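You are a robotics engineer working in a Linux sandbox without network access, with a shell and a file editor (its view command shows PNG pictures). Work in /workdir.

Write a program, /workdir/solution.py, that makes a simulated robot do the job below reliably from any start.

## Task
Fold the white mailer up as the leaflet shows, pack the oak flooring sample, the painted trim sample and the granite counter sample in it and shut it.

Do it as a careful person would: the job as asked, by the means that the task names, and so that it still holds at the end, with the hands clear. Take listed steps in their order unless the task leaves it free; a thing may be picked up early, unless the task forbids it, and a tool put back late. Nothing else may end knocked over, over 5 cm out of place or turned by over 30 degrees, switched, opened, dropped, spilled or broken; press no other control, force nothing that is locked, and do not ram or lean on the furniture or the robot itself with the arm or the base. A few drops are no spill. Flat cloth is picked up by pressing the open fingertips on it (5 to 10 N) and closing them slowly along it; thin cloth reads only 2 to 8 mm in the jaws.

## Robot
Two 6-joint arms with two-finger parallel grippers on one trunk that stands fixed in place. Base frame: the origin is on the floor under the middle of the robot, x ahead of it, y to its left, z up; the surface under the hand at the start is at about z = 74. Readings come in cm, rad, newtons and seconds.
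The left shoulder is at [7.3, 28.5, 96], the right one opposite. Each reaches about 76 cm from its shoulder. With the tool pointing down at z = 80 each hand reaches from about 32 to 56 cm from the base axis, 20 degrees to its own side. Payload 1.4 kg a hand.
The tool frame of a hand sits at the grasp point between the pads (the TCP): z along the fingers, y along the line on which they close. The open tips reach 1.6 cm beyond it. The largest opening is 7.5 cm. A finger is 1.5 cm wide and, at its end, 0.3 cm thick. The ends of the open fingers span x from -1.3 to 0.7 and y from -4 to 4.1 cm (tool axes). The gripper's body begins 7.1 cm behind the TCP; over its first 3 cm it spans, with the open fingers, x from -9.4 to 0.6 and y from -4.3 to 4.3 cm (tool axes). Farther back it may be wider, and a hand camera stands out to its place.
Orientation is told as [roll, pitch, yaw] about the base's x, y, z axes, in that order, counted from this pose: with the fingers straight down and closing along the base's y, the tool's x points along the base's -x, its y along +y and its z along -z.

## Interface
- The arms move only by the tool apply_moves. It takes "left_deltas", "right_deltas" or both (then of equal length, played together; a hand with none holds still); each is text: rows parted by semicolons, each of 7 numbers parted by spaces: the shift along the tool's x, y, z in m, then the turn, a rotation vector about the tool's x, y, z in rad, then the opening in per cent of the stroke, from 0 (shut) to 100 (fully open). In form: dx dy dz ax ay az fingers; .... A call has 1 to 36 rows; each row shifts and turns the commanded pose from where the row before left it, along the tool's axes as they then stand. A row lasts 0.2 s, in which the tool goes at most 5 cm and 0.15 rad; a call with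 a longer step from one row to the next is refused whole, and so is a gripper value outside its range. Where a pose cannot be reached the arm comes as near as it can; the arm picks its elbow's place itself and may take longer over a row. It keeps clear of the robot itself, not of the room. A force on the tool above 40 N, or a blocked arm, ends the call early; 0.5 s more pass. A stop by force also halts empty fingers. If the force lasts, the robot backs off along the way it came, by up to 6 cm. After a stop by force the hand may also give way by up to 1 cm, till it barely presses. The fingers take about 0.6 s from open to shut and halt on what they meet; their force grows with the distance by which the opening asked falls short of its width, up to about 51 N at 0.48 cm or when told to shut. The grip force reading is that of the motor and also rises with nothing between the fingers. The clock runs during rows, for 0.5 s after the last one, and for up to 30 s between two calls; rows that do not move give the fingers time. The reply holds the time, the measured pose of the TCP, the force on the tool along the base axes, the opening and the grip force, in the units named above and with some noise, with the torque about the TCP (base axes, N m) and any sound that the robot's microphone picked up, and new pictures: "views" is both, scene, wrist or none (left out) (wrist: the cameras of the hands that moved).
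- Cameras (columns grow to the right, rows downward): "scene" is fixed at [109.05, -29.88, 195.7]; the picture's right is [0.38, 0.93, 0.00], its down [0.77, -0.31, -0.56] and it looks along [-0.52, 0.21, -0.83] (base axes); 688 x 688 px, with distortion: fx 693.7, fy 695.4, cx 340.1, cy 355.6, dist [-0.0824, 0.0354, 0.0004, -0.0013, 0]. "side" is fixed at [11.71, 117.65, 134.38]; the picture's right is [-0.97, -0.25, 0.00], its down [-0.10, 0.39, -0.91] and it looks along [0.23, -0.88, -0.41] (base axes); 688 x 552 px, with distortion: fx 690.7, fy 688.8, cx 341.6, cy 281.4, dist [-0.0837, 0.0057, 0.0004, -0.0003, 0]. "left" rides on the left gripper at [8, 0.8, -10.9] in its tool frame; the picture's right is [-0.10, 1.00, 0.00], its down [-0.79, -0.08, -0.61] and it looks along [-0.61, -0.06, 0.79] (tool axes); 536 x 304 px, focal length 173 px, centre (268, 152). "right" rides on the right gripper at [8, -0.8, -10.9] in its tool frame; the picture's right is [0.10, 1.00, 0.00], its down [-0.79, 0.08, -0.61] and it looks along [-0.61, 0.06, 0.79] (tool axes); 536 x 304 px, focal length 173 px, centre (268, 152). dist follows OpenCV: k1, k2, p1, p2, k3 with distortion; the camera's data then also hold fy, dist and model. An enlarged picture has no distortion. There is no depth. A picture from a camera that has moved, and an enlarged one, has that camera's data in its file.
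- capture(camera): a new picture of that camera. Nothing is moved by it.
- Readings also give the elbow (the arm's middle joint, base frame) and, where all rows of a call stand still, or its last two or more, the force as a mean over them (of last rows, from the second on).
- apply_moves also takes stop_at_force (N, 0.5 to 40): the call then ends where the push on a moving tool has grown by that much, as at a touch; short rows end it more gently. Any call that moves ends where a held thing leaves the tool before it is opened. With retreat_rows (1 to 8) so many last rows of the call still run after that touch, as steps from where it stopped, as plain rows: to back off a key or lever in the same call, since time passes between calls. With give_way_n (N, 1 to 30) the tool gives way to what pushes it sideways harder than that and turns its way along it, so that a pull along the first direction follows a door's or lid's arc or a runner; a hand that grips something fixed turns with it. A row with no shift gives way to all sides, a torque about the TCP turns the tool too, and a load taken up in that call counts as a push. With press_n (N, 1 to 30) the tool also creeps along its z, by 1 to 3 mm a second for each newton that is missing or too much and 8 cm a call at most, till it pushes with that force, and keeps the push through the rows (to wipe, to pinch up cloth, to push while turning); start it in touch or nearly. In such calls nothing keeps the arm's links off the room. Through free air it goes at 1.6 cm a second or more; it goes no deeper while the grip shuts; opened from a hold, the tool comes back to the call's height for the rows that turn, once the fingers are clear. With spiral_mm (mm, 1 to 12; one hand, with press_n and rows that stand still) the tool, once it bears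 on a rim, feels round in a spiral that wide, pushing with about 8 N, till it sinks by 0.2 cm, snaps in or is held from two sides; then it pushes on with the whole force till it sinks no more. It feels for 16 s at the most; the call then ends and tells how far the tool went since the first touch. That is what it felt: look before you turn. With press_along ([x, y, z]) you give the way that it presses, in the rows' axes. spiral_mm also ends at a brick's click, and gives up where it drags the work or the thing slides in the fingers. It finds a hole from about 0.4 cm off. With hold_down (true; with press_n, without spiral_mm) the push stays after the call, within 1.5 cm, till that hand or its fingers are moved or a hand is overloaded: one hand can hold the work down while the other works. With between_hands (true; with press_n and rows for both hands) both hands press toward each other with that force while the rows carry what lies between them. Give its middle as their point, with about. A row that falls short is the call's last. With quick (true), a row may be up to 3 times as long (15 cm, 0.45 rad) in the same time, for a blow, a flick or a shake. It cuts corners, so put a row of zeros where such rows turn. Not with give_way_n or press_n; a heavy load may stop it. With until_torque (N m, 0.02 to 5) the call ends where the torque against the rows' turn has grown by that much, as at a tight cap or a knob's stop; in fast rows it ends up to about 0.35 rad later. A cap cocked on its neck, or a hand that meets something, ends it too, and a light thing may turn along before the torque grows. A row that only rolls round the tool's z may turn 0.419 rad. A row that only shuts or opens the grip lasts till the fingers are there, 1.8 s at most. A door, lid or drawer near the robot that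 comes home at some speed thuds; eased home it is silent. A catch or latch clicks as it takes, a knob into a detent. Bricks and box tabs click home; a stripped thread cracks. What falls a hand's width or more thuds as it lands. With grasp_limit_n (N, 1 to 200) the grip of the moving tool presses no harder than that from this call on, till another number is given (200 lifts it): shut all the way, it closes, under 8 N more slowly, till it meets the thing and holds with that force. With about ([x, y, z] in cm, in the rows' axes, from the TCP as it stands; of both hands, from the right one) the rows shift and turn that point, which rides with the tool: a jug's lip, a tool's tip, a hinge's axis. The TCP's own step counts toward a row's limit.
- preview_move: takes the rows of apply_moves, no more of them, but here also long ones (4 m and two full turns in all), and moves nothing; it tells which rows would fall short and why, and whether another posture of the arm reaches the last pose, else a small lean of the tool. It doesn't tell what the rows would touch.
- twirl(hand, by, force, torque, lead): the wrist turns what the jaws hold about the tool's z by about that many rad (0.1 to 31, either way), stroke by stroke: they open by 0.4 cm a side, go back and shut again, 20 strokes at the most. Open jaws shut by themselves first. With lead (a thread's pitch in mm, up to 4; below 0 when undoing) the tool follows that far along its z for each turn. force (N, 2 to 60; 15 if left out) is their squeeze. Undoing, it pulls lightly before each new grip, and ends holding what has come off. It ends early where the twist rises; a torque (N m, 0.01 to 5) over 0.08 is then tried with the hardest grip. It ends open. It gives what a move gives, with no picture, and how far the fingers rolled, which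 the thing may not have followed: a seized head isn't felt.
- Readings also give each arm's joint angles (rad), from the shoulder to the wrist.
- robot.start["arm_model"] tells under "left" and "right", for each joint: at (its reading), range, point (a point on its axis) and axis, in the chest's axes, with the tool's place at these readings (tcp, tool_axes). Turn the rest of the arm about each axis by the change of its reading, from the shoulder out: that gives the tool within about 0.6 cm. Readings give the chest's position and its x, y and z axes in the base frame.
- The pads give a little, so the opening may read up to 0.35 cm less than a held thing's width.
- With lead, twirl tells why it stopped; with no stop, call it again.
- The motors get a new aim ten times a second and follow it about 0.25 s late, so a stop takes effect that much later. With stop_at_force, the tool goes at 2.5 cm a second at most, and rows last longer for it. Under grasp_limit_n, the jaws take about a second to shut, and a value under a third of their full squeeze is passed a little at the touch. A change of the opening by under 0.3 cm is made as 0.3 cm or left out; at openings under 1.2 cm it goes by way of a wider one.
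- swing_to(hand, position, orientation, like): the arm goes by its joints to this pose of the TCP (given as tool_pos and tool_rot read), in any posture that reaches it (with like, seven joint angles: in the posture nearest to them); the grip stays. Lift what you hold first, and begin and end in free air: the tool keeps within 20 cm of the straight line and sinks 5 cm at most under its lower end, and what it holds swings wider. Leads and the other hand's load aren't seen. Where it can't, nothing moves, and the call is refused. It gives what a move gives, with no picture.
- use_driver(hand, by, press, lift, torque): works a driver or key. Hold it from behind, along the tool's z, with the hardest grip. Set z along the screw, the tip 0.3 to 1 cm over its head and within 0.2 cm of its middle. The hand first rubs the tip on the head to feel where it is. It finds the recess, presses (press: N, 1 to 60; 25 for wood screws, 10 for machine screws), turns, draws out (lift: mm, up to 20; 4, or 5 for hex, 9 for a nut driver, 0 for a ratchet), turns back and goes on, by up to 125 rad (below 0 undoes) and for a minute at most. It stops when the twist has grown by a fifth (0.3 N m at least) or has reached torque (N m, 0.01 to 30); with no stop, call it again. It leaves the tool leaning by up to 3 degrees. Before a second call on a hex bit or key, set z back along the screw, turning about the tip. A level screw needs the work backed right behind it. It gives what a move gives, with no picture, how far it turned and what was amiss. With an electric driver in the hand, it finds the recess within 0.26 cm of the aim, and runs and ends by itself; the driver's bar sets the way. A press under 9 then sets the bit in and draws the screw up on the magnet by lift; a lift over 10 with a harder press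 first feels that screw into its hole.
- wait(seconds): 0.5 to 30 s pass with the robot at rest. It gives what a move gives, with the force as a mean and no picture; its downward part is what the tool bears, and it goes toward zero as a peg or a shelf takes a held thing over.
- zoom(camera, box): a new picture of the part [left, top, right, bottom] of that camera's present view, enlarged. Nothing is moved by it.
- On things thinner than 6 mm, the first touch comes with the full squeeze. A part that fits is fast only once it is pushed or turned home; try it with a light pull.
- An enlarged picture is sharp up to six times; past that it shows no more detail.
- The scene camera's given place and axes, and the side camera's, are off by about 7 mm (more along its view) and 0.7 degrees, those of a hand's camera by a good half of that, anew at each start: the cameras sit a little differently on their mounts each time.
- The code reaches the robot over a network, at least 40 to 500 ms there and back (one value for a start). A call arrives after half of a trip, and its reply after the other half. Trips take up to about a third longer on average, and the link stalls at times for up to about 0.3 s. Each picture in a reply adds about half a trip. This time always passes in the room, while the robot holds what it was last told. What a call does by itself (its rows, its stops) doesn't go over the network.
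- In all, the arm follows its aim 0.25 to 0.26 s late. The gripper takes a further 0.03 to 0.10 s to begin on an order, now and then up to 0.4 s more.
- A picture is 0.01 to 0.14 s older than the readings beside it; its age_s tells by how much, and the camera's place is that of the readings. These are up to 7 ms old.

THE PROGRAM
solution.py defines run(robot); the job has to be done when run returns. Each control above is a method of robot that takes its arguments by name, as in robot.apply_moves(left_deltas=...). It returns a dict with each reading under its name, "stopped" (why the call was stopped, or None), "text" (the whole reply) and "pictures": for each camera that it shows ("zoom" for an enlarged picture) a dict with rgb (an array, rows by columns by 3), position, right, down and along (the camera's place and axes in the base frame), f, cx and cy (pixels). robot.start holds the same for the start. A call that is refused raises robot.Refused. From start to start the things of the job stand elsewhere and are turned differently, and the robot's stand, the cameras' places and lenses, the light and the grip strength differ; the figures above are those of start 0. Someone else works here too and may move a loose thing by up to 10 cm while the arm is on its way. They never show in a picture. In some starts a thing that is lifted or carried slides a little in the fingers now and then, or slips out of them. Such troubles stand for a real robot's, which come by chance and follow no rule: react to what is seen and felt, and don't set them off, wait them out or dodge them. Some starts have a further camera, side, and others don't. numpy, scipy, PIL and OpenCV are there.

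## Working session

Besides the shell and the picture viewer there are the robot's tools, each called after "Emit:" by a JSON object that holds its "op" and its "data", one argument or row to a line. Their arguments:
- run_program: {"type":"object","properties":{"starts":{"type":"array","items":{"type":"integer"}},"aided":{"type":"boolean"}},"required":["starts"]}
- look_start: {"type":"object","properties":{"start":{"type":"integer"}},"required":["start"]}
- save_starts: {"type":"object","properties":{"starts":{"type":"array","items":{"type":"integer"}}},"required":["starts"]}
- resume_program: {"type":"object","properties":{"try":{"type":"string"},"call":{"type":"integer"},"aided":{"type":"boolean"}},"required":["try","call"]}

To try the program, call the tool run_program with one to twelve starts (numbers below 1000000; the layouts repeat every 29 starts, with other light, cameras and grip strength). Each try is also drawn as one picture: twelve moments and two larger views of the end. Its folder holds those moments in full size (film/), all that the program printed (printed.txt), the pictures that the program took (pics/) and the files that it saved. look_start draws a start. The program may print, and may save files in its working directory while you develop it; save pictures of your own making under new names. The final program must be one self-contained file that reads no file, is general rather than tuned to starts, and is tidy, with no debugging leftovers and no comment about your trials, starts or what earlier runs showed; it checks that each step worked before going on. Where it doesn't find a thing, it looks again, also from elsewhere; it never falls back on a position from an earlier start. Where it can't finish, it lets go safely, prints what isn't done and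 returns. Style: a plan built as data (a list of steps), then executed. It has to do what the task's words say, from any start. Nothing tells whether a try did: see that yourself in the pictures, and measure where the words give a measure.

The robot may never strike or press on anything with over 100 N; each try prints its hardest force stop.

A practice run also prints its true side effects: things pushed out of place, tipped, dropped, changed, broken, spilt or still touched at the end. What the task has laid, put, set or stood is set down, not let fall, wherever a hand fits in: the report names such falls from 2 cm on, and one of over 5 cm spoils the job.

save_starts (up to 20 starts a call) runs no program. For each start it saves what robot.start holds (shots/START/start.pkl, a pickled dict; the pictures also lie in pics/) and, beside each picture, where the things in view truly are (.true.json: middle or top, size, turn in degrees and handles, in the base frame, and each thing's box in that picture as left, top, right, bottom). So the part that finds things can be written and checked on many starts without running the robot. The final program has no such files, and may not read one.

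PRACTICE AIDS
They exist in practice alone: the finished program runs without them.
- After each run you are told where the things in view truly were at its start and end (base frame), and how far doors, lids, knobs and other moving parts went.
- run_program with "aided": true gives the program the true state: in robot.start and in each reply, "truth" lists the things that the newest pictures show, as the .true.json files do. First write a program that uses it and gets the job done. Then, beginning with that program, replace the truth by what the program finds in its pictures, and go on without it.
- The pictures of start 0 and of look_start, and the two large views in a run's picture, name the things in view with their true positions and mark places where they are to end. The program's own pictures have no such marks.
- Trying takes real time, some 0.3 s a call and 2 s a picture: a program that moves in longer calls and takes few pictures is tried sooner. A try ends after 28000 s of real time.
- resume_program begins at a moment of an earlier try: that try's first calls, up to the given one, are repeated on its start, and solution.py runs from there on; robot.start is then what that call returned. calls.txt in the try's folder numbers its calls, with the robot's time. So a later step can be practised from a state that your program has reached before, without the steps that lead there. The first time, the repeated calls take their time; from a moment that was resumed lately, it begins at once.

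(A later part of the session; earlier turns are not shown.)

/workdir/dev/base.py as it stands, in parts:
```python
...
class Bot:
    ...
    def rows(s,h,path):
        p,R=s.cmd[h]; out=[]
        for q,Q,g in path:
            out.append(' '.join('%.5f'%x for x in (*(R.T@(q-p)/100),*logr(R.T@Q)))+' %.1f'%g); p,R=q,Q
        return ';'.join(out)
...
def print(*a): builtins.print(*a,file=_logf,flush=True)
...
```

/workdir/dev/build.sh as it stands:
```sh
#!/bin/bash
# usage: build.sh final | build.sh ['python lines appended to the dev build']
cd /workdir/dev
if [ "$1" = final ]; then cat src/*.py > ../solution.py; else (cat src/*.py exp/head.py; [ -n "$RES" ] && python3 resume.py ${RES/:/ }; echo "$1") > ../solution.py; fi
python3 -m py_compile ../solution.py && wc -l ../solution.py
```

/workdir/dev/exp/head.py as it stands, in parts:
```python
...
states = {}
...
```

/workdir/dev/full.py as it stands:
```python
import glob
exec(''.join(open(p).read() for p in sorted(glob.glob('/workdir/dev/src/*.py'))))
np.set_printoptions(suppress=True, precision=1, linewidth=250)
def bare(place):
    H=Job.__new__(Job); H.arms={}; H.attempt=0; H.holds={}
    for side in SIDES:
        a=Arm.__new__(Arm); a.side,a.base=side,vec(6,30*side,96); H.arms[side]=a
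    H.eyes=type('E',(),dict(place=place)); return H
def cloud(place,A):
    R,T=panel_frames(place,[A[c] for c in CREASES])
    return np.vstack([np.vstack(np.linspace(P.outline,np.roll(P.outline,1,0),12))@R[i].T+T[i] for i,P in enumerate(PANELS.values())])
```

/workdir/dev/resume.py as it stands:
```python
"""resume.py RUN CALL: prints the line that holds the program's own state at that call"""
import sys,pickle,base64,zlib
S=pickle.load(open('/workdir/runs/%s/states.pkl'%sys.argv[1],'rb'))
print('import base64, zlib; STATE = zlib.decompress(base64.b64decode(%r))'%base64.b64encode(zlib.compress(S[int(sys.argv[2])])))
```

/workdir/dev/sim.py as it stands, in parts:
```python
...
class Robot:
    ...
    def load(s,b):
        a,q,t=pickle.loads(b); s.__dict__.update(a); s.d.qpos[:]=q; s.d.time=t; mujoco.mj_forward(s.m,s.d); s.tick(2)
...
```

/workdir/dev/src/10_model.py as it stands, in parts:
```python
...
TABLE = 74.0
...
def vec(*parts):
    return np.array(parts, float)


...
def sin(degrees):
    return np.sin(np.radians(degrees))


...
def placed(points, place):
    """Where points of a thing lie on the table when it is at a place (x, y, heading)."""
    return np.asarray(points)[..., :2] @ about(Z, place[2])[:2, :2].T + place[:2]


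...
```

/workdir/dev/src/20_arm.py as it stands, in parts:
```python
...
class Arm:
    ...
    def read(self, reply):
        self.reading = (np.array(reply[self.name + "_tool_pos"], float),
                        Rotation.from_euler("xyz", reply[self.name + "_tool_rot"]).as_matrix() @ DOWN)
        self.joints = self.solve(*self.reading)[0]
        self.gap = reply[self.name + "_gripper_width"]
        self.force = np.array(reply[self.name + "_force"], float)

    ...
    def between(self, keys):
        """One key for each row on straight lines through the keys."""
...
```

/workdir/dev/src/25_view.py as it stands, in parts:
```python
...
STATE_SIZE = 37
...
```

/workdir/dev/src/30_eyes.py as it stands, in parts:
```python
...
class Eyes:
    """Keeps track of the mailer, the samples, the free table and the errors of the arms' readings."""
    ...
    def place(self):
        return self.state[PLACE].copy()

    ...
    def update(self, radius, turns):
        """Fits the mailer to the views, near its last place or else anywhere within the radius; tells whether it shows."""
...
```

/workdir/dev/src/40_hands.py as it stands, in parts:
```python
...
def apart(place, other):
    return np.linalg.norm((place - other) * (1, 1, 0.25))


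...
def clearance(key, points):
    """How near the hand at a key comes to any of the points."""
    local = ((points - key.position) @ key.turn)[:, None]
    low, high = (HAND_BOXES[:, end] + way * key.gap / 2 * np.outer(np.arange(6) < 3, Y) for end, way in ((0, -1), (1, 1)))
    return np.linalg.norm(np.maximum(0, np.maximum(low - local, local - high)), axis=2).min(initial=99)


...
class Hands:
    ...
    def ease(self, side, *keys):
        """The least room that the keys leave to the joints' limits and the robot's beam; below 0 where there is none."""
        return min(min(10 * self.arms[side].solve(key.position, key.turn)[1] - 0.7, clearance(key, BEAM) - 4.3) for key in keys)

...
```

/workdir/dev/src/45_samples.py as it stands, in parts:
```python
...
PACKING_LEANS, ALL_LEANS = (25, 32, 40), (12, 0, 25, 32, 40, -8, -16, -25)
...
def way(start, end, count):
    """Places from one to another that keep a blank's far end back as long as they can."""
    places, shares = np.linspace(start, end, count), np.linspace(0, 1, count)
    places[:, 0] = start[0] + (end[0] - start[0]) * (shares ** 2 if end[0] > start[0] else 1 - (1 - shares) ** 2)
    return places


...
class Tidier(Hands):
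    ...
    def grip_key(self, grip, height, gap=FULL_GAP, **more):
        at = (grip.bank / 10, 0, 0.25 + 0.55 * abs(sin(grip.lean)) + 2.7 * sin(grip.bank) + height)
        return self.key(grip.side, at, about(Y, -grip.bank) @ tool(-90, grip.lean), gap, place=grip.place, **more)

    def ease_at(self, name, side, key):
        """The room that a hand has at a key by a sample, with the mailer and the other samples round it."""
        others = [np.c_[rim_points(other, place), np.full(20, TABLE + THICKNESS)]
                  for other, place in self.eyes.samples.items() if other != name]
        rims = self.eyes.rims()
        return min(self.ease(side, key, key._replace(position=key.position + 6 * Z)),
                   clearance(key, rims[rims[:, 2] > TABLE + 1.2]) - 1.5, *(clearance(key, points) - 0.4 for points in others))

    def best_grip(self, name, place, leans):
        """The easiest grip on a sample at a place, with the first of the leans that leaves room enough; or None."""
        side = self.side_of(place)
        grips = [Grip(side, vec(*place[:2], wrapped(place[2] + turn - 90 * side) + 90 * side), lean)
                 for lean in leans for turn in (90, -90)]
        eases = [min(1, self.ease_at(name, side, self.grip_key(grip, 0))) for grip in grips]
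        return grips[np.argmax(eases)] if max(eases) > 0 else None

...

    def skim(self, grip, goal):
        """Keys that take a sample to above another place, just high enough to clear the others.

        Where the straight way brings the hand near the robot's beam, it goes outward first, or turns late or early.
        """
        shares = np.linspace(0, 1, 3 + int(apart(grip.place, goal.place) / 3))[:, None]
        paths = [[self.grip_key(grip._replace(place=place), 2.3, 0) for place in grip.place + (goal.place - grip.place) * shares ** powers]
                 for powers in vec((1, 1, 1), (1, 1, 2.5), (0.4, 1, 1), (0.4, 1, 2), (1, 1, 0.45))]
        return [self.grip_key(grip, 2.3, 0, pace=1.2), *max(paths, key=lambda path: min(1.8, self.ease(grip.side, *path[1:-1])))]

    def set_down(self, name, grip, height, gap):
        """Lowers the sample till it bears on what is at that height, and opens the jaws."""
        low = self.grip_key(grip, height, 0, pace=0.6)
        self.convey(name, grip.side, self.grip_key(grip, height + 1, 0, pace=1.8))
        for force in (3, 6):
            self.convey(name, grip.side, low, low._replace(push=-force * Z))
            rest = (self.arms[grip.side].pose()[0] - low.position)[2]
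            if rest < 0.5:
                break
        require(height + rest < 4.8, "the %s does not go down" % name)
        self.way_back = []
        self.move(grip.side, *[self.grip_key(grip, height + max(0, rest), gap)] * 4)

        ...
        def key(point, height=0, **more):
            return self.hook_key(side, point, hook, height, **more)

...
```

```bash
cd /workdir/dev; sed -n 75,291p src/30_eyes.py
```

```text
def forgotten(state, covariance, part, mean, spreads):
    """The state and its covariance with all that was learnt of one part put aside for a new guess."""
    state, covariance = state.copy(), covariance.copy()
    covariance[part] = covariance[:, part] = 0
    state[part], covariance[part, part] = mean, np.diag(np.square(spreads))
    return state, covariance


Fit = namedtuple("Fit", "merit share state covariance doubts at_odds")
Fit.__doc__ = """A fit's merit, the share of the cut edges that it meets, its result,
the creases whose panels it misses and whether it misses most of what one of the views shows."""


class Eyes:
    """Keeps track of the mailer, the samples, the free table and the errors of the arms' readings."""

    JOINT_ERROR, SCENE_ERROR = vec(0.5, 0.5, 0.6, 1.2, 1.1, 1.6), vec(0.7, 0.7, 0.7, 0.7, 0.7, 1.5)
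    DRIFT = np.r_[1.2, 1.2, 4, np.full(len(CREASES), 2), np.tile(0.4 * JOINT_ERROR, 2), np.full(6, 0.02)]

    def __init__(self, rig):
        self.rig, self.views, self.tables, self.samples = rig, [], [], {}
        self.state = np.r_[38, np.zeros(STATE_SIZE - 1)]
        self.covariance = np.diag(np.r_[self.DRIFT[PLACE], np.ones(len(CREASES)), np.tile(self.JOINT_ERROR, 2), self.SCENE_ERROR] ** 2)
        self.scene = rig.robot.start["pictures"]["scene"]
        self.mounts, self.mount_errors = {}, {side: [] for side in SIDES}
        for side, arm in rig.arms.items():
            picture, (position, turn) = rig.robot.start["pictures"][arm.name], arm.reading
            self.mounts[side] = (picture["position"] - position) @ turn, turn.T @ camera_axes(picture)
            self.hand_view(side, picture)

    @property
    def place(self):
        return self.state[PLACE].copy()

    def angle(self, crease, side=None):
        return self.state[ENTRY[sided(side, crease)]]

    def rolled(self, side):
        return sum(self.angle(crease, side) for crease in ("outer wall", "wall top", "inner wall")) > 200

    def point(self, part, x, y):
        """Where a point of the flat blank has got to with its panel, in the mailer's frame."""
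        turn, shift = (frames[PARTS.index(part)] for frames in panel_frames(np.zeros(3), self.state[ANGLES]))
        return turn @ vec(x, y, CARD / 2) + shift - TABLE * Z

    def inner_rise(self, side):
        """How steeply an inner wall's edge stands off the flat side's last crease."""
        _, y, z = self.point(sided(side, "inner wall"), 0, side * 23.8)
        return np.degrees(np.arctan2(z - CARD / 2, side * y - 16.9))

    def rims(self):
        """Points along all the mailer's edges."""
        turns, shifts = panel_frames(self.place, self.state[ANGLES])
        return apply(turns[MARK_PANEL], MARK_POINT) + shifts[MARK_PANEL]

    def hand_view(self, side, picture):
        arm, (position, axes), errors = self.rig.arms[side], self.mounts[side], self.mount_errors[side]
        error = mount_error(picture, position, axes, arm.gap) if arm.gap > 7 else None
        errors += [] if error is None else [error]
        shift = camera_axes(picture) @ axes.T @ np.median(errors or [np.zeros(3)], 0)
        return View(picture, picture["position"] + shift, camera_axes(picture), ERRORS[side], screws(*arm.chain(arm.joints)[2:]))

    def scene_view(self, middle, radius):
        """The fixed camera's view of a ball."""
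        scene, axes = self.scene, camera_axes(self.scene)
        local = (middle - scene["position"]) @ axes
        box = np.r_[local[:2] - radius, local[:2] + radius] / local[2] * scene["f"] + (scene["cx"], scene["cy"]) * 2
        box = np.clip(box, (0, 0, 60, 60), np.tile(scene["rgb"].shape[1::-1], 2) - (60, 60, 0, 0))
        picture = self.rig.robot.zoom(camera="scene", box=[int(edge) for edge in box])["pictures"]["zoom"]
        errors = np.vstack([screws(np.tile(scene["position"], (3, 1)), axes.T), np.hstack([np.zeros((3, 3)), axes.T])])
        return View(picture, scene["position"], axes, ERRORS["scene"], errors)

    def shoot(self, middle, radius):
        self.views = [self.hand_view(side, self.rig.robot.capture(camera=NAME[side])["pictures"][NAME[side]]) for side in SIDES]
        self.views.append(self.scene_view(middle, radius))
        self.hide_arms()

    def hide_arms(self):
        for side, arm in self.rig.arms.items():
            hand, rest = arm_solids(arm, arm.joints + np.radians(self.state[ERRORS[side]]))
            for view in self.views:
                if view.part == ERRORS[side]:
                    view.hide(hand, self.state, 0.3)
                else:
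                    view.hide(hand + rest, self.state, 0.8)

    def outside(self):
        """The marks that no rolled side has swallowed."""
        return ~np.isin(MARK_PANEL, [PARTS.index(sided(side, name)) for side in SIDES if self.rolled(side)
                                     for name in ("floor", "front ear", "back ear", "inner wall")])

    def fit(self, mean, covariance, *groups):
        """Fits the steady panels to one group of views after another, then tries the loose creases' angles, then fits all."""
        def steady(creases):
            return self.outside() & ~MOVED_BY[:, [ENTRY[crease] for crease in creases]].any(1)[MARK_PANEL]

        spreads = np.sqrt(np.diag(covariance))
        loose = [crease for crease in CREASES if spreads[ENTRY[crease]] > 12 and "top" not in crease]
        state, narrowed = mean, covariance
        for views in groups or [self.views]:
            state, narrowed = refine(views, state, state, narrowed, steady(loose), len(DICE))
        state = refine(self.views, state, mean, covariance, steady(loose))[0]
        for number, crease in enumerate(loose):
            chosen = steady(loose[number + 1:]) & MOVED_BY[MARK_PANEL, ENTRY[crease]]
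            state = scan(self.views, state, crease, spreads[ENTRY[crease]], chosen)
        for _ in range(3):
            state, narrowed = refine(self.views, state, mean, covariance, self.outside())
        supports = [support([view], state, self.outside()) for view in self.views]
        seen, missed = (np.array([np.bincount(MARK_PANEL[marks], ~MARK_CREASE[marks] & (met < least), len(PARTS)) for marks, met in supports])
                        for least in (2, 0.2))
        return Fit(sum(merit(met) for _, met in supports), 1 - (missed.sum() + 10) / (seen.sum() + 10), state, narrowed,
                   (missed.sum(0) > 0.5 * seen.sum(0) + 4)[1:], any(missed.sum(1) > 0.45 * seen.sum(1) + 10))

    def search(self, radius, turns):
        """The mailer's place by its white patch on the table, in the views from well above it."""
        turns, scores = np.arange(-turns, turns + 1, 5), 0
        height = self.rims()[:, 2].max() - TABLE
        for view in self.views:
            if view.position[2] - TABLE > min(45, 15 + 2 * height):
                colours, weights = view.table(self.state, CARD)
                evidence = (likeness(colours, "grey") - likeness(colours, "wood")) * (weights > 0.5)
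                scores += np.array([matches(evidence, shadow(self.state + turn * np.eye(STATE_SIZE)[2], view.position)) for turn in turns])
        return best_place(scores, self.place[2] + turns, self.place, radius)[0]

    def expect(self, crease, angle, spread):
        """Notes that a crease has been worked: about where it should stand, give or take the spread."""
        self.state, self.covariance = forgotten(self.state, self.covariance, slice(ENTRY[crease], ENTRY[crease] + 1), angle, [spread])

    def expect_at(self, place):
        """Notes where the mailer should have got to; the further it has gone, the less sure that is."""
        self.covariance[PLACE, PLACE] += np.diag(((place - self.place) / 4) ** 2)
        self.state[PLACE] = place

    def update(self, radius, turns):
        """Fits the mailer to the views, near its last place or else anywhere within the radius; tells whether it shows."""
        def best(*fits):
            return max(fits, key=lambda fit: fit.merit)

        def at(place):
            return np.r_[place, self.state[PLACE.stop:]]

        *hands, scene = self.views
        covariance, singly = self.covariance + np.diag(self.DRIFT ** 2), [[view] for view in self.views[::-1]]
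        fit = best(self.fit(self.state, covariance), self.fit(self.state, covariance, *singly))
        if fit.share < 0.75:
            places = [self.search(radius, turns), fit.state[PLACE], *(self.place + vec((3, 0, 0), (-3, 0, 0), (0, 3, 0), (0, -3, 0)))]
            fit = best(fit, *(self.fit(at(place), covariance, *singly) for place in places))
        if fit.at_odds:
            unaligned = [forgotten(at(place), covariance, scene.part, 0, 1.5 * self.SCENE_ERROR) for place in (self.place, fit.state[PLACE])]
            anew = best(*(self.fit(*prior, hands, [scene]) for prior in unaligned))
            fit = best(fit, anew._replace(merit=anew.merit - 10))
        if fit.doubts.any():
            covariance[ANGLES, ANGLES] += np.diag(fit.doubts * 22 ** 2)
            again = self.fit(at(fit.state[PLACE]), covariance)
            fit = best(fit, again._replace(merit=again.merit - 3))
        return self.accept(fit)

    def accept(self, fit):
        if fit.share > 0.55:
            self.state, self.covariance = fit.state, fit.covariance
            for side, arm in self.rig.arms.items():
                arm.offset = np.radians(self.state[ERRORS[side]])
        return fit.share > 0.55

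    def look(self, sample=None, around=13):
        """Looks at the mailer, and at the table round a sample as well."""
        middle, radius = vec(*placed((5, 0), self.place), TABLE + 5), 30
        if sample:
            beyond = vec(*self.samples[sample][:2], TABLE) - middle
            more = max(0, np.linalg.norm(beyond) + around + 1 - radius) / 2
            middle, radius = middle + more * unit(beyond), radius + more
        self.shoot(middle, radius)
        return self.update(15, 30)

    def survey(self):
        """Looks over the whole table, and keeps the views for finding things on it."""
        self.shoot(vec(45, 0, TABLE), 65)
        seen = self.update(100, 180)
        self.tables += [(view, self.state.copy()) for view in self.views]
        for _, state in self.tables:
            state[ERRORS["scene"]] = self.state[ERRORS["scene"]]
        return seen

    def outline(self, name):
        return placed(sample_outline(name), self.samples[name])

    def find(self, name, tables, near, radius):
        """Notes a sample's place on the table beside the mailer, if the views show it within the radius."""
        total = weight = 0
        for view, state in tables:
            colours, weights = view.table(state, 0.65 * THICKNESS)
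            own, wood = likeness(colours, SAMPLES[name].colour), likeness(colours, "wood")
            taken = footprint([outline + state[:2] for outline in shadow(state, view.position)]) & (likeness(colours, "grey") > own / 2)
            for other in self.samples.keys() - {name}:
                taken |= footprint([self.outline(other)], 1) & (likeness(colours, SAMPLES[other].colour) > own / 2)
            total, weight = total + weights ** 2 * np.where(taken, -1, (own - wood) / (own + wood + 0.1)), weight + weights ** 2
        turns = np.arange(0, 180, 5)
        scores = [matches(total / (weight + 0.2), [placed(sample_outline(name), (0, 0, turn))]) for turn in turns]
        place, score = best_place(scores, turns, near, radius)
        if score < SAMPLES[name].least_match:
            return False
        last = self.samples.get(name, place)[2]
        self.samples[name] = vec(*place[:2], last + wrapped(place[2] - last, 180))
        return True

    def find_again(self, name, radius):
        return self.find(name, [(view, self.state) for view in self.views], self.samples[name], radius)

    def free_table(self):
        """The cells where some view shows bare wood, the mailer or a sample."""
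        free = footprint([placed(panel.outline, self.place) for panel in PANELS.values()] + list(map(self.outline, self.samples)), 2)
        for view, state in self.tables:
            colours, weights = view.table(state, 0)
            free |= (likeness(colours, "wood") > 0.4) & (weights > 0.7)
        return cv2.medianBlur(np.uint8(free), 7) > 0
```

```bash
cd /workdir/dev; python3 - <<'EOF'
p='src/45_samples.py'; s=open(p).read()
a=s.index('    def skim(self'); b=s.index('    def set_down(self')
s=s[:a]+'''    def skim(self, grip, goal):
        """Keys that take a sample to above another place, just high enough to clear the others.

        Where the straight way brings the hand near the robot's beam or the mailer, it swerves, or turns late or early.
        """
        def path(swerve, powers):
            places = grip.place + (goal.place - grip.place) * shares ** powers + grip.side * swerve * sin(180 * shares) * Y
            return [self.grip_key(grip._replace(place=place), 2.3, 0) for place in places]

        def lack(keys):
            rooms = vec(*(min(self.ease(grip.side, key), clearance(key, standing) - 1.5) for key in keys))
            return np.square(np.maximum(0, 1.8 - rooms)).sum()

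        shares, standing = np.linspace(0, 1, 3 + int(apart(grip.place, goal.place) / 3))[:, None], self.standing_rims()
        ways = [(swerve, powers) for swerve in (0, 4, 8) for powers in vec((1, 1, 1), (1, 1, 2.5), (0.4, 1, 1), (0.4, 1, 2), (1, 1, 0.45))]
        return [self.grip_key(grip, 2.3, 0, pace=1.2), *path(*min(ways, key=lambda way: way[0] / 8 + lack(path(*way))))]

'''+s[b:]
old='''        rims = self.eyes.rims()
        return min(self.ease(side, key, key._replace(position=key.position + 6 * Z)),
                   clearance(key, rims[rims[:, 2] > TABLE + 1.2]) - 1.5, *(clearance(key, points) - 0.4 for points in others))
'''
new='''        return min(self.ease(side, key, key._replace(position=key.position + 6 * Z)),
                   clearance(key, self.standing_rims()) - 1.5, *(clearance(key, points) - 0.4 for points in others))
'''
assert old in s; s=s.replace(old,new)
s=s.replace('''    def ease_at(self, name''','''    def standing_rims(self):
        rims = self.eyes.rims()
        return rims[rims[:, 2] > TABLE + 1.2]

    def ease_at(self, name''')
open(p,'w').write(s)
EOF
cat > sk.py <<'EOF'
from full import *
import pickle,sys,os,time
def old(J,grip,goal):
    shares = np.linspace(0, 1, 3 + int(apart(grip.place, goal.place) / 3))[:, None]
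    paths = [[J.grip_key(grip._replace(place=place), 2.3, 0) for place in grip.place + (goal.place - grip.place) * shares ** powers] for powers in vec((1, 1, 1), (1, 1, 2.5), (0.4, 1, 1), (0.4, 1, 2), (1, 1, 0.45))]
    return max(paths, key=lambda path: min(1.8, J.ease(grip.side, *path[1:-1])))
for run in sys.argv[1:]:
    try: SS=pickle.load(open(run+'/states.pkl','rb'))
    except Exception: continue
    out=[]
    for c,S in SS.items():
        S=pickle.loads(S)
        if not S['step'].startswith('pack'): continue
        n=S['step'][9:]
        J=bare(None); E=Eyes.__new__(Eyes); E.__dict__.update(S['eyes']); J.eyes=E; J.__dict__.update(S['job'])
        if n not in E.samples or len(E.state)!=STATE_SIZE: continue
        grip=J.best_grip(n,E.samples[n],PACKING_LEANS)
        if not grip: continue
        beside = grip._replace(place=vec(*placed((-1, 20 * grip.side), E.place), E.place[2]))
        R=J.standing_rims(); t=time.process_time(); new=J.skim(grip,beside)[1:]; t=time.process_time()-t
        def m(path):
            A=J.arms[grip.side]; A.key=path[0]; rows=A.between([k._replace(pace=1) for k in path])
            return min(clearance(k,R) for k in rows), J.ease(grip.side,*rows), clearance(rows[-1],R)
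        o,w=m(old(J,grip,beside)),m(new)
        if o[0]<2.5 or w[0]<2.5 or w[1]<o[1]-0.3 and w[1]<1.5: out.append('%s %s h%.0f l%d old %.1f/%.1f new %.1f/%.1f end %.1f t%.1f'%(n[:3],grip.place[:2],grip.place[2],grip.lean,*o[:2],*w[:2],w[2],t))
    if out: print(os.path.basename(run),' | '.join(out))
EOF
python3 sk.py ../runs/060_start* ../runs/057_start* ../runs/054_start* ../runs/047_start* ../runs/046_start*
```

```text
060_start156 oak [58.  36.5] h65 l25 old 1.8/5.8 new 2.1/5.8 end 2.3 t0.1 | pai [ 57.5 -30. ] h-160 l25 old 1.3/3.1 new 1.3/3.1 end 1.3 t0.1 | gra [ 46.2 -35.5] h-158 l25 old 1.5/6.3 new 1.5/6.3 end 1.5 t0.1
060_start157 oak [49.9 34.3] h95 l25 old 1.9/6.4 new 2.1/6.4 end 2.4 t0.1 | pai [ 46.2 -35. ] h-90 l25 old 2.1/6.5 new 2.2/6.3 end 2.5 t0.0 | gra [ 54.7 -44.1] h-143 l25 old 2.2/6.2 new 2.4/6.2 end 2.7 t0.1
060_start158 oak [34.2 33. ] h90 l25 old 2.4/2.0 new 2.2/2.0 end 2.4 t0.0 | pai [ 47.5 -37.7] h-92 l25 old 2.0/6.6 new 2.2/6.6 end 2.3 t0.1
060_start159 oak [40.1 46.6] h58 l25 old 2.1/6.4 new 2.1/6.4 end 2.1 t0.1 | pai [ 56.5 -25.5] h-90 l25 old 1.1/6.2 new 2.1/6.2 end 2.5 t0.0 | gra [ 44.2 -34. ] h-62 l25 old 2.5/6.2 new 2.4/6.2 end 2.8 t0.0
060_start160 oak [32.4 34.6] h178 l25 old 2.6/2.1 new 2.4/3.5 end 2.7 t0.1
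060_start161 oak [56.  36.5] h122 l25 old 1.9/6.3 new 2.1/6.3 end 2.5 t0.1 | pai [ 54.8 -35.2] h-136 l25 old 1.9/6.4 new 2.1/6.4 end 2.5 t0.1 | gra [ 67.4 -23.8] h-97 l40 old 2.3/3.9 new 2.9/3.9 end 4.3 t0.1
060_start162 oak [37.2 31.5] h72 l25 old 2.4/5.1 new 2.2/5.1 end 2.4 t0.0 | pai [ 42. -41.] h-180 l25 old 2.2/6.2 new 2.2/5.3 end 2.4 t0.1 | gra [ 56.  -27.6] h-94 l25 old 1.5/6.4 new 2.5/6.4 end 2.8 t0.1
060_start163 oak [47.5 32.5] h90 l25 old 2.0/6.3 new 2.1/6.3 end 2.4 t0.0
060_start165 oak [53.5 47. ] h150 l25 old 2.0/6.3 new 2.1/6.3 end 2.3 t0.1 | pai [ 56.2 -23.5] h-90 l25 old 0.4/6.4 new 2.0/6.4 end 2.3 t0.0 | pai [ 56.8 -23. ] h-90 l25 old 0.0/4.9 new 2.0/4.8 end 2.3 t0.1 | pai [ 56.5 -23. ] h-90 l25 old 0.0/-1.8 new 0.7/-1.8 end 1.6 t0.1 | pai [ 56.2 -23. ] h-90 l25 old 0.0/-1.6 new 0.7/-1.6 end 1.5 t0.1 | pai [ 56.2 -23. ] h-90 l25 old 0.0/-1.3 new 0.7/-1.3 end 1.5 t0.1
060_start166 oak [46.  39.8] h193 l25 old 2.1/3.3 new 2.1/3.2 end 2.4 t0.1 | pai [ 35.  -33.5] h-180 l25 old 2.4/3.6 new 2.2/3.9 end 2.5 t0.1 | pai [ 35.3 -34. ] h-178 l25 old 2.5/3.5 new 2.4/4.0 end 2.7 t0.1 | gra [ 51.8 -37.8] h-59 l25 old 2.3/7.0 new 2.5/7.0 end 2.8 t0.0
060_start167 oak [45.4 39.1] h89 l25 old 2.1/6.6 new 2.3/6.3 end 2.4 t0.1 | pai [ 56.2 -26.6] h-59 l25 old 1.5/6.2 new 2.3/6.2 end 2.5 t0.0 | gra [ 39.5 -32.8] h-90 l25 old 2.6/6.3 new 2.4/6.0 end 2.8 t0.0
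060_start168 oak [56.5 26.5] h28 l25 old 1.2/5.2 new 2.2/5.2 end 2.4 t0.0 | gra [ 53.9 -40.1] h-136 l25 old 2.1/6.3 new 2.3/6.3 end 2.6 t0.1
057_start144 oak [42.6 32.1] h90 l25 old 2.2/6.3 new 2.2/6.2 end 2.5 t0.0 | pai [ 48.3 -52.4] h-75 l25 old 2.5/6.5 new 2.4/6.5 end 2.7 t0.1 | gra [ 55.2 -31.4] h-11 l25 old 1.7/4.1 new 2.7/4.1 end 2.8 t0.0
057_start146 oak [45.5 32. ] h90 l25 old 2.1/6.5 new 2.2/6.3 end 2.5 t0.0 | pai [ 48.5 -32.5] h-90 l25 old 1.9/6.4 new 2.1/6.4 end 2.4 t0.0
057_start147 oak [32.2 31.2] h150 l25 old 2.2/2.9 new 2.2/2.9 end 2.4 t0.1 | pai [ 56.3 -32.6] h-152 l25 old 1.4/4.9 new 2.1/4.9 end 2.5 t0.1 | gra [ 47.1 -44. ] h-35 l25 old 2.5/4.9 new 2.7/4.9 end 2.7 t0.0
057_start148 oak [39.8 35.7] h150 l25 old 2.1/6.0 new 2.0/5.5 end 2.2 t0.1 | pai [ 37.  -39.8] h-180 l25 old 2.3/4.8 new 2.1/5.1 end 2.4 t0.1 | gra [ 47.  -32.5] h-90 l25 old 2.2/6.0 new 2.3/6.0 end 2.6 t0.0
057_start149 oak [33.8 27.9] h89 l25 old 2.6/1.5 new 2.4/1.5 end 2.6 t0.0 | pai [ 49.5 -46.5] h-45 l25 old 2.4/4.7 new 2.6/4.7 end 2.7 t0.0
057_start150 pai [ 56.7 -31.7] h-43 l25 old 1.6/6.1 new 2.3/6.1 end 2.4 t0.0 | gra [ 40.3 -33.4] h-63 l25 old 2.6/7.1 new 2.5/6.5 end 2.7 t0.0
057_start151 oak [52.8 33.1] h20 l25 old 1.8/6.2 new 2.2/5.0 end 2.4 t0.0 | pai [ 53.  -38.2] h-173 l25 old 1.3/6.2 new 1.3/6.2 end 1.3 t0.1 | gra [ 32.5 -34.3] h-76 l25 old 1.5/0.3 new 1.5/0.3 end 1.5 t0.0
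057_start152 oak [49.  32.2] h88 l25 old 1.9/6.4 new 2.1/6.4 end 2.4 t0.0 | pai [ 50.  -33.2] h-45 l25 old 1.9/6.4 new 2.1/6.4 end 2.3 t0.0
057_start153 oak [25.9 42.4] h50 l25 old 2.4/3.2 new 2.4/3.2 end 2.4 t0.0 | oak [25.2 43.7] h50 l25 old 2.2/3.4 new 2.2/3.4 end 2.2 t0.0
057_start154 oak [51.8 42.2] h65 l25 old 2.0/6.4 new 2.3/6.4 end 2.3 t0.0 | pai [ 48.5 -35.5] h-148 l25 old 1.8/6.4 new 1.9/6.2 end 2.2 t0.1 | gra [ 58.3 -41.1] h-163 l25 old 2.0/2.1 new 2.3/2.1 end 2.7 t0.1
057_start155 oak [55. 28.] h180 l25 old 0.0/2.7 new 2.0/2.7 end 2.4 t0.1 | pai [ 54.2 -35. ] h-130 l25 old 1.9/5.9 new 2.1/5.9 end 2.4 t0.1 | gra [ 47.1 -46. ] h-86 l25 old 2.5/5.9 new 2.4/5.9 end 2.7 t0.1
054_start131 oak [32.8 34.3] h176 l25 old 2.3/2.2 new 2.1/3.8 end 2.4 t0.1 | pai [ 46.  -38.5] h-152 l25 old 1.9/5.7 new 1.9/5.7 end 2.2 t0.1
054_start132 oak [55.3 37.1] h123 l25 old 1.8/6.5 new 1.9/6.5 end 2.3 t0.1 | pai [ 54.8 -34.7] h-132 l25 old 1.9/6.1 new 2.1/6.1 end 2.5 t0.1 | gra [ 67.5 -23.5] h-95 l40 old 2.2/3.8 new 4.1/3.8 end 4.3 t0.1
054_start133 oak [37.2 31.5] h72 l25 old 2.3/5.1 new 2.2/5.1 end 2.4 t0.0 | oak [37.8 30.5] h70 l25 old 2.4/5.7 new 2.3/5.6 end 2.5 t0.0 | pai [ 42. -41.] h-180 l25 old 2.3/6.2 new 2.2/5.2 end 2.5 t0.1 | gra [ 56.2 -27.8] h-96 l25 old 1.7/6.8 new 2.4/6.8 end 2.8 t0.0
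054_start134 oak [47.5 32.5] h90 l25 old 2.1/6.9 new 2.2/6.9 end 2.5 t0.0 | pai [ 59.  -40.2] h-160 l25 old 2.2/1.9 new 2.4/1.9 end 2.8 t0.1
054_start136 oak [53.5 47.1] h150 l25 old 2.0/6.2 new 2.0/6.2 end 2.2 t0.1 | gra [ 49.  -32.5] h-90 l25 old 2.2/6.5 new 2.3/6.5 end 2.7 t0.0
054_start137 oak [51.9 40.5] h194 l25 old 1.9/3.1 new 2.0/3.1 end 2.3 t0.1 | oak [52.5 41. ] h190 l25 old 1.9/4.0 new 2.0/4.0 end 2.3 t0.1 | oak [53.5 41.2] h190 l25 old 2.0/3.7 new 2.1/3.7 end 2.4 t0.1 | oak [55.5 41.7] h191 l25 old 1.8/1.5 new 2.0/1.5 end 2.3 t0.1
054_start138 oak [45.2 39.3] h86 l25 old 2.2/6.3 new 2.2/6.3 end 2.4 t0.0 | pai [ 53.  -29.5] h-30 l25 old 1.8/6.5 new 2.4/6.1 end 2.8 t0.0 | gra [ 39.8 -32.3] h-90 l25 old 2.5/6.3 new 2.5/5.5 end 2.7 t0.0
054_start139 oak [56.6 26.7] h25 l25 old 1.3/4.9 new 2.4/4.9 end 2.5 t0.0 | gra [ 54.5 -40.3] h-139 l25 old 2.3/6.4 new 2.5/6.4 end 2.8 t0.1
054_start140 oak [59.4 35.6] h97 l25 old 1.5/5.7 new 2.0/5.7 end 2.2 t0.1 | gra [ 38.  -31.6] h-180 l25 old 2.5/3.5 new 2.4/3.3 end 2.8 t0.1
054_start141 oak [41.7 39.1] h52 l25 old 2.4/6.3 new 2.3/6.3 end 2.5 t0.0 | pai [ 52.5 -32.2] h-82 l25 old 1.9/6.7 new 2.2/6.7 end 2.6 t0.0 | gra [ 41.2 -34. ] h-180 l25 old 2.4/4.3 new 2.3/4.1 end 2.7 t0.1
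054_start142 oak [41. 41.] h125 l25 old 2.2/6.4 new 2.1/5.1 end 2.3 t0.1 | pai [ 46.4 -34.8] h-116 l25 old 2.0/6.4 new 2.0/6.3 end 2.3 t0.1 | gra [ 56.2 -26.5] h-153 l25 old 1.0/4.6 new 2.2/4.6 end 2.7 t0.1
054_start143 oak [48.7 38.5] h108 l25 old 2.0/6.6 new 2.1/6.4 end 2.4 t0.1 | pai [ 49.5 -36.5] h-55 l25 old 2.2/6.1 new 2.4/6.1 end 2.6 t0.0 | gra [ 55.8 -25. ] h-90 l25 old 1.1/6.1 new 2.4/6.1 end 2.8 t0.0
047_start119 oak [41.  35.5] h150 l25 old 2.2/6.2 new 2.2/5.2 end 2.5 t0.1 | pai [ 37.5 -40. ] h-178 l25 old 2.3/5.0 new 2.2/4.9 end 2.5 t0.1 | pai [ 36.5 -40.5] h-180 l25 old 2.6/4.5 new 2.4/4.8 end 2.7 t0.1 | gra [ 47.2 -32. ] h-90 l25 old 2.4/6.2 new 2.6/6.2 end 3.0 t0.0 | gra [ 47.2 -33. ] h-90 l25 old 2.1/6.1 new 2.3/6.1 end 2.6 t0.0
047_start120 oak [34.2 28. ] h88 l25 old 2.3/1.8 new 2.1/1.8 end 2.3 t0.0 | pai [ 49.1 -46.2] h-47 l25 old 2.1/4.7 new 2.3/4.7 end 2.3 t0.0 | gra [ 27.  -42.5] h-148 l25 old 2.3/0.2 new 2.3/0.2 end 2.5 t0.1
047_start121 pai [ 56.5 -31.5] h-47 l25 old 1.5/6.5 new 2.3/6.5 end 2.4 t0.0 | gra [ 40.2 -33.4] h-64 l25 old 2.5/6.8 new 2.4/6.0 end 2.7 t0.0
047_start122 oak [52.9 33.2] h18 l25 old 1.7/6.0 new 2.1/5.9 end 2.4 t0.0 | pai [ 53.2 -38. ] h-178 l25 old 2.0/5.6 new 2.1/5.6 end 2.4 t0.1
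047_start123 oak [48.6 32.4] h88 l25 old 2.2/6.5 new 2.3/6.5 end 2.7 t0.0 | pai [ 50.  -33.4] h-42 l25 old 2.2/6.2 new 2.5/6.2 end 2.8 t0.0
047_start124 oak [26.3 42.5] h51 l25 old 2.3/3.6 new 2.3/3.6 end 2.3 t0.0 | pai [ 41.5 -40.4] h-172 l25 old 2.1/6.1 new 2.0/5.0 end 2.3 t0.1
047_start125 oak [52. 42.] h62 l25 old 2.1/6.4 new 2.3/6.4 end 2.4 t0.0 | pai [ 47.5 -38.1] h-126 l25 old 2.2/6.4 new 2.2/6.2 end 2.5 t0.1 | gra [ 58.  -37.5] h-165 l25 old 2.2/2.4 new 2.4/2.4 end 2.9 t0.1
047_start126 oak [55. 28.] h180 l25 old 0.0/2.7 new 1.7/2.7 end 1.9 t0.1 | oak [55.  28.5] h180 l25 old 0.0/2.8 new 1.9/2.8 end 2.2 t0.1 | pai [ 54.2 -35.1] h-131 l25 old 1.8/6.6 new 2.1/6.4 end 2.4 t0.1 | gra [ 47.3 -46. ] h-88 l25 old 2.4/6.2 new 2.3/6.2 end 2.6 t0.1
047_start128 oak [50.3 34.2] h93 l25 old 1.8/6.4 new 2.0/6.4 end 2.3 t0.0 | pai [ 45.8 -35. ] h-90 l25 old 2.2/6.5 new 2.3/6.4 end 2.5 t0.0 | gra [ 54.9 -44.2] h-142 l25 old 2.3/6.3 new 2.4/6.3 end 2.8 t0.1
047_start129 oak [33.8 32.3] h92 l25 old 2.3/1.5 new 2.3/1.5 end 2.4 t0.0 | pai [ 47.6 -38. ] h-94 l25 old 2.0/6.6 new 2.1/6.4 end 2.2 t0.0
047_start130 oak [39.8 46.3] h60 l25 old 2.4/6.4 new 2.4/6.4 end 2.4 t0.0 | pai [ 56.2 -25. ] h-90 l25 old 1.3/6.2 new 2.2/6.2 end 2.5 t0.0 | gra [ 44.5 -34.2] h-62 l25 old 2.5/6.2 new 2.4/6.2 end 2.7 t0.0
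046_start109 oak [45.3 39.2] h88 l25 old 2.1/6.3 new 2.2/6.3 end 2.2 t0.0 | pai [ 53.2 -29.6] h-29 l25 old 1.5/6.5 new 2.2/6.0 end 2.2 t0.0 | gra [ 40.  -32.5] h-90 l25 old 2.5/6.4 new 2.5/5.5 end 2.7 t0.0
046_start110 oak [56.6 26.7] h25 l25 old 1.2/4.9 new 2.3/4.9 end 2.4 t0.0 | gra [ 54.7 -40.3] h-138 l25 old 2.2/6.2 new 2.4/6.2 end 2.7 t0.1
046_start111 oak [59.3 35.2] h94 l25 old 1.5/5.8 new 2.0/5.8 end 2.2 t0.1 | oak [59.7 36. ] h92 l25 old 1.5/5.3 new 1.9/5.3 end 2.2 t0.1 | gra [ 38.  -31.8] h-185 l25 old 2.5/2.6 new 2.4/2.4 end 2.8 t0.1
046_start112 oak [41.7 39.1] h52 l25 old 2.3/6.3 new 2.2/6.3 end 2.3 t0.0 | pai [ 52.3 -32.2] h-84 l25 old 1.8/6.6 new 2.1/6.6 end 2.5 t0.0 | gra [ 39.1 -33.5] h-149 l25 old 2.5/5.7 new 2.4/4.7 end 2.8 t0.1
046_start113 oak [40.2 41. ] h125 l25 old 2.3/6.2 new 2.1/4.9 end 2.3 t0.1 | pai [ 46.4 -34.5] h-116 l25 old 2.2/6.0 new 2.2/6.0 end 2.6 t0.1 | gra [ 56.1 -26.8] h-151 l25 old 0.2/5.0 new 1.6/5.0 end 2.8 t0.1 | gra [ 56. -28.] h-152 l25 old 0.9/5.1 new 2.2/5.1 end 2.5 t0.1
046_start114 oak [48.5 38.7] h107 l25 old 2.1/6.4 new 2.2/6.3 end 2.4 t0.1 | pai [ 49.5 -36.5] h-55 l25 old 2.2/6.5 new 2.4/6.5 end 2.6 t0.0 | gra [ 56. -25.] h-90 l25 old 1.3/6.6 new 2.4/6.6 end 2.8 t0.0
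046_start115 oak [42.8 32.2] h92 l25 old 2.1/6.2 new 2.1/6.1 end 2.4 t0.0 | oak [42.2 33.3] h92 l25 old 2.1/6.1 new 2.1/6.1 end 2.3 t0.0 | pai [ 48.2 -52.5] h-75 l25 old 2.3/6.6 new 2.2/6.6 end 2.5 t0.1 | gra [ 55.2 -31.5] h-12 l25 old 1.8/4.1 new 2.7/4.1 end 2.8 t0.0
046_start116 oak [44.4 30.6] h170 l25 old 2.5/5.2 new 2.4/5.0 end 2.8 t0.1 | pai [ 51.  -41.8] h-82 l25 old 2.4/4.8 new 2.6/4.8 end 2.9 t0.0
046_start117 oak [45.5 32.5] h90 l25 old 2.2/6.3 new 2.3/6.3 end 2.6 t0.0 | pai [ 48.5 -33. ] h-90 l25 old 1.8/6.5 new 2.0/6.5 end 2.2 t0.0
046_start118 oak [36.5 31. ] h150 l25 old 2.4/4.1 new 2.3/4.0 end 2.6 t0.1 | pai [ 56.  -32.5] h-152 l25 old 1.3/4.3 new 2.3/4.3 end 2.6 t0.1 | gra [ 46.8 -44. ] h-32 l25 old 2.4/5.2 new 2.5/5.5 end 2.6 t0.0
046_start87 oak [43.7 31.2] h169 l25 old 2.1/5.6 new 2.1/5.4 end 2.5 t0.1 | pai [ 50.8 -41.5] h-80 l25 old 1.9/4.9 new 2.1/4.9 end 2.2 t0.0 | gra [ 29.5 -43.5] h-148 l25 old 2.4/1.8 new 2.4/1.8 end 2.6 t0.1
046_start91 oak [29.2 31. ] h149 l25 old 2.4/2.7 new 2.4/2.7 end 2.7 t0.1 | pai [ 49.7 -46.3] h-46 l25 old 2.5/4.8 new 2.6/4.8 end 2.7 t0.0
```

```bash
cd /workdir/dev; cat cl.py; awk '/fold the tuck/{f=1} f' ../runs/060_start166/log.txt | cut -c1-220 | head -24; python3 cl.py 060_start166 394 403 "left wing" lid "right wing" 2>&1 | cut -c1-240
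```

```text
"""cl.py RUN from to [keys]: per call readings and truth"""
from lv import *
rec,looks=load(sys.argv[1]); keys=sys.argv[4:]
np.set_printoptions(precision=1)
for n in range(int(sys.argv[2]),int(sys.argv[3])+1):
    name,kw,r=rec[n]
    if 't' not in r: continue
    T={t['name'].replace('white mailer ',''):t for t in r.get('truth') or []}
    o=[]
    for k in keys:
        for m,t in T.items():
            if m.startswith(k): o.append('%s=%s'%(k,t['now'] if 'now' in t else '%s y%s%s'%(t['centre'],t['yaw'],' tilt%s'%t['tilt'] if t.get('tilt') else ''))); break
    print(n,'t%.0f'%r['t'],*['%s[%d] %s g%.2f F%s'%(h[0],kw[h+'_deltas'].count(';')+1,np.array(r[h+'_tool_pos']),r[h+'_gripper_width'],np.array(r[h+'_force'])) for h in('left','right') if h+'_deltas' in kw],*o)
== fold the tuck call 358 t527
  L68 c362 t532 reach<hold_lid q0.82 [38.7  0.6 -0.8] d [-0.3  0.2  0.2]
  L69 c366 t536 hold_lid<fold_tuck q0.78 [39.2  0.4  0.7] d [-0.2  0.2 -0.3] rwt=81(90)
  L70 c377 t550 carry<fold_tuck q0.84 [39.2  0.6 -3.3] d [-0.1  0.3  0.7] rw=174(172)
  L71 c381 t554 reach<fold_tuck q0.89 [39.1  0.7 -3.7] d [-0.2  0.4  0.3] lwt=93
  L72 c392 t571 fold_tuck q0.83 [39.1  0.8 -8.5] d [-0.3  0.4  0.5] tuck=87(85)
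== fold the wings call 392 t571
  L73 c396 t575 reach<pinch_wing q0.77 [39.2  0.8 -8. ] d [-0.1  0.4  1. ] lwt=98(90)
  TROUBLE the wing is not in the jaws @ fold_wings>pinch_wing>note_hold call 402 | l tip [ 5.4  5.  11.7] gap 0.00 F [-0.3  0.  -0.4] | r tip [ 4.5  5.5 11.4] gap 0.56 F [-0.2  0.6  1.7]
     call 403 every row is in reach
  L74 c407 t587 back_off q0.85 [37.7  0.6 -1.6] d [-0.2  0.4  0.4] lw=32(31)
== fold the wings attempt 1 call 407 t587
  L75 c411 t590 reach<pinch_wing q0.82 [37.7  0.6 -1.7] d [-0.2  0.4  0.3] rwt=87(89)
  L76 c422 t606 fold_wings q0.86 [38.1  0.2 -1.9] d [-0.2  0.3  0.1] lw=101(100) rw=108(104)
  L77 c426 t610 square_wings<fold_wings q0.83 [38.   0.2 -1.5] d [-0.3  0.3  0.5]
  L78 c430 t614 square_wings<fold_wings q0.82 [37.9  0.2 -1.6] d [-0.4  0.3  0.4] rwt=81(89) rw=92(92)
  L79 c434 t619 square_wings<fold_wings q0.79 [37.9  0.2 -1.6] d [-0.4  0.3  0.4] lw=95(94)
== shut the lid call 435 t623
  L80 c439 t626 reach<lower_lid q0.75 [37.9  0.3 -1.7] d [-0.4  0.4  0.3]
  L81 c444 t631 lower_lid<shut_lid q0.73 [37.4  0.1  1.7] d [-0.4  0.2  0.7] lid=18(15) tuck=113(128)
     call 445 stopped in row 5 (left hand): the held thing left the tool; the commanded pose is now the measured one
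  L82 c449 t635 lower_lid<shut_lid q0.68 [36.   0.3 -2.2] d [-0.4  0.5  0.8] lid=41(39) tuck=117(136)
  L83 c453 t638 lower_lid<shut_lid q0.69 [35.7  0.3 -2. ] d [-0.3  0.4  1. ] lid=63(62)
  L84 c460 t660 shut_lid q0.78 [35.1  0.3 -0.4] d [-0.5  0.3  0.6] lid=87 tuck=87
397 t578 l[7] [46.8 14.3 87.8] g0.00 F[ 5.1  1.2 -0.7] lid=0.7
398 t579 l[2] [45.1 13.9 87.7] g2.03 F[ 6.4  3.3 -0.2] r[2] [43.8 -7.6 85.8] g0.56 F[-1.2 -0.6  0.3] lid=0.7
399 t580 l[2] [45.1 12.4 87.7] g5.21 F[-1.   2.1 -0.3] r[2] [43.6 -7.4 85.8] g0.56 F[-7.2 -0.9 -0.5] lid=0.2
400 t581 l[3] [46.5 10.5 88. ] g5.98 F[-0.4  2.8  0.2] r[3] [43.5 -7.3 85.8] g0.56 F[ 0.  -4.   0.7] lid=0.1
401 t582 l[3] [47.2  8.1 87.9] g5.28 F[-4.7  0.2  0.3] r[3] [42.7 -6.9 85.8] g0.56 F[ 0.4 -2.8  0.1] lid=-1.0
402 t585 l[8] [45.8  6.8 87.2] g0.00 F[-0.3  0.  -0.4] r[8] [42.9 -7.2 85.7] g0.56 F[-0.2  0.6  1.7] lid=-0.8
```

```bash
cd /workdir/dev; ./build.sh "TRIES=5"; mkdir -p ../bak/src_061; cp src/* ../bak/src_061/
```

```text
2001 ../solution.py
```

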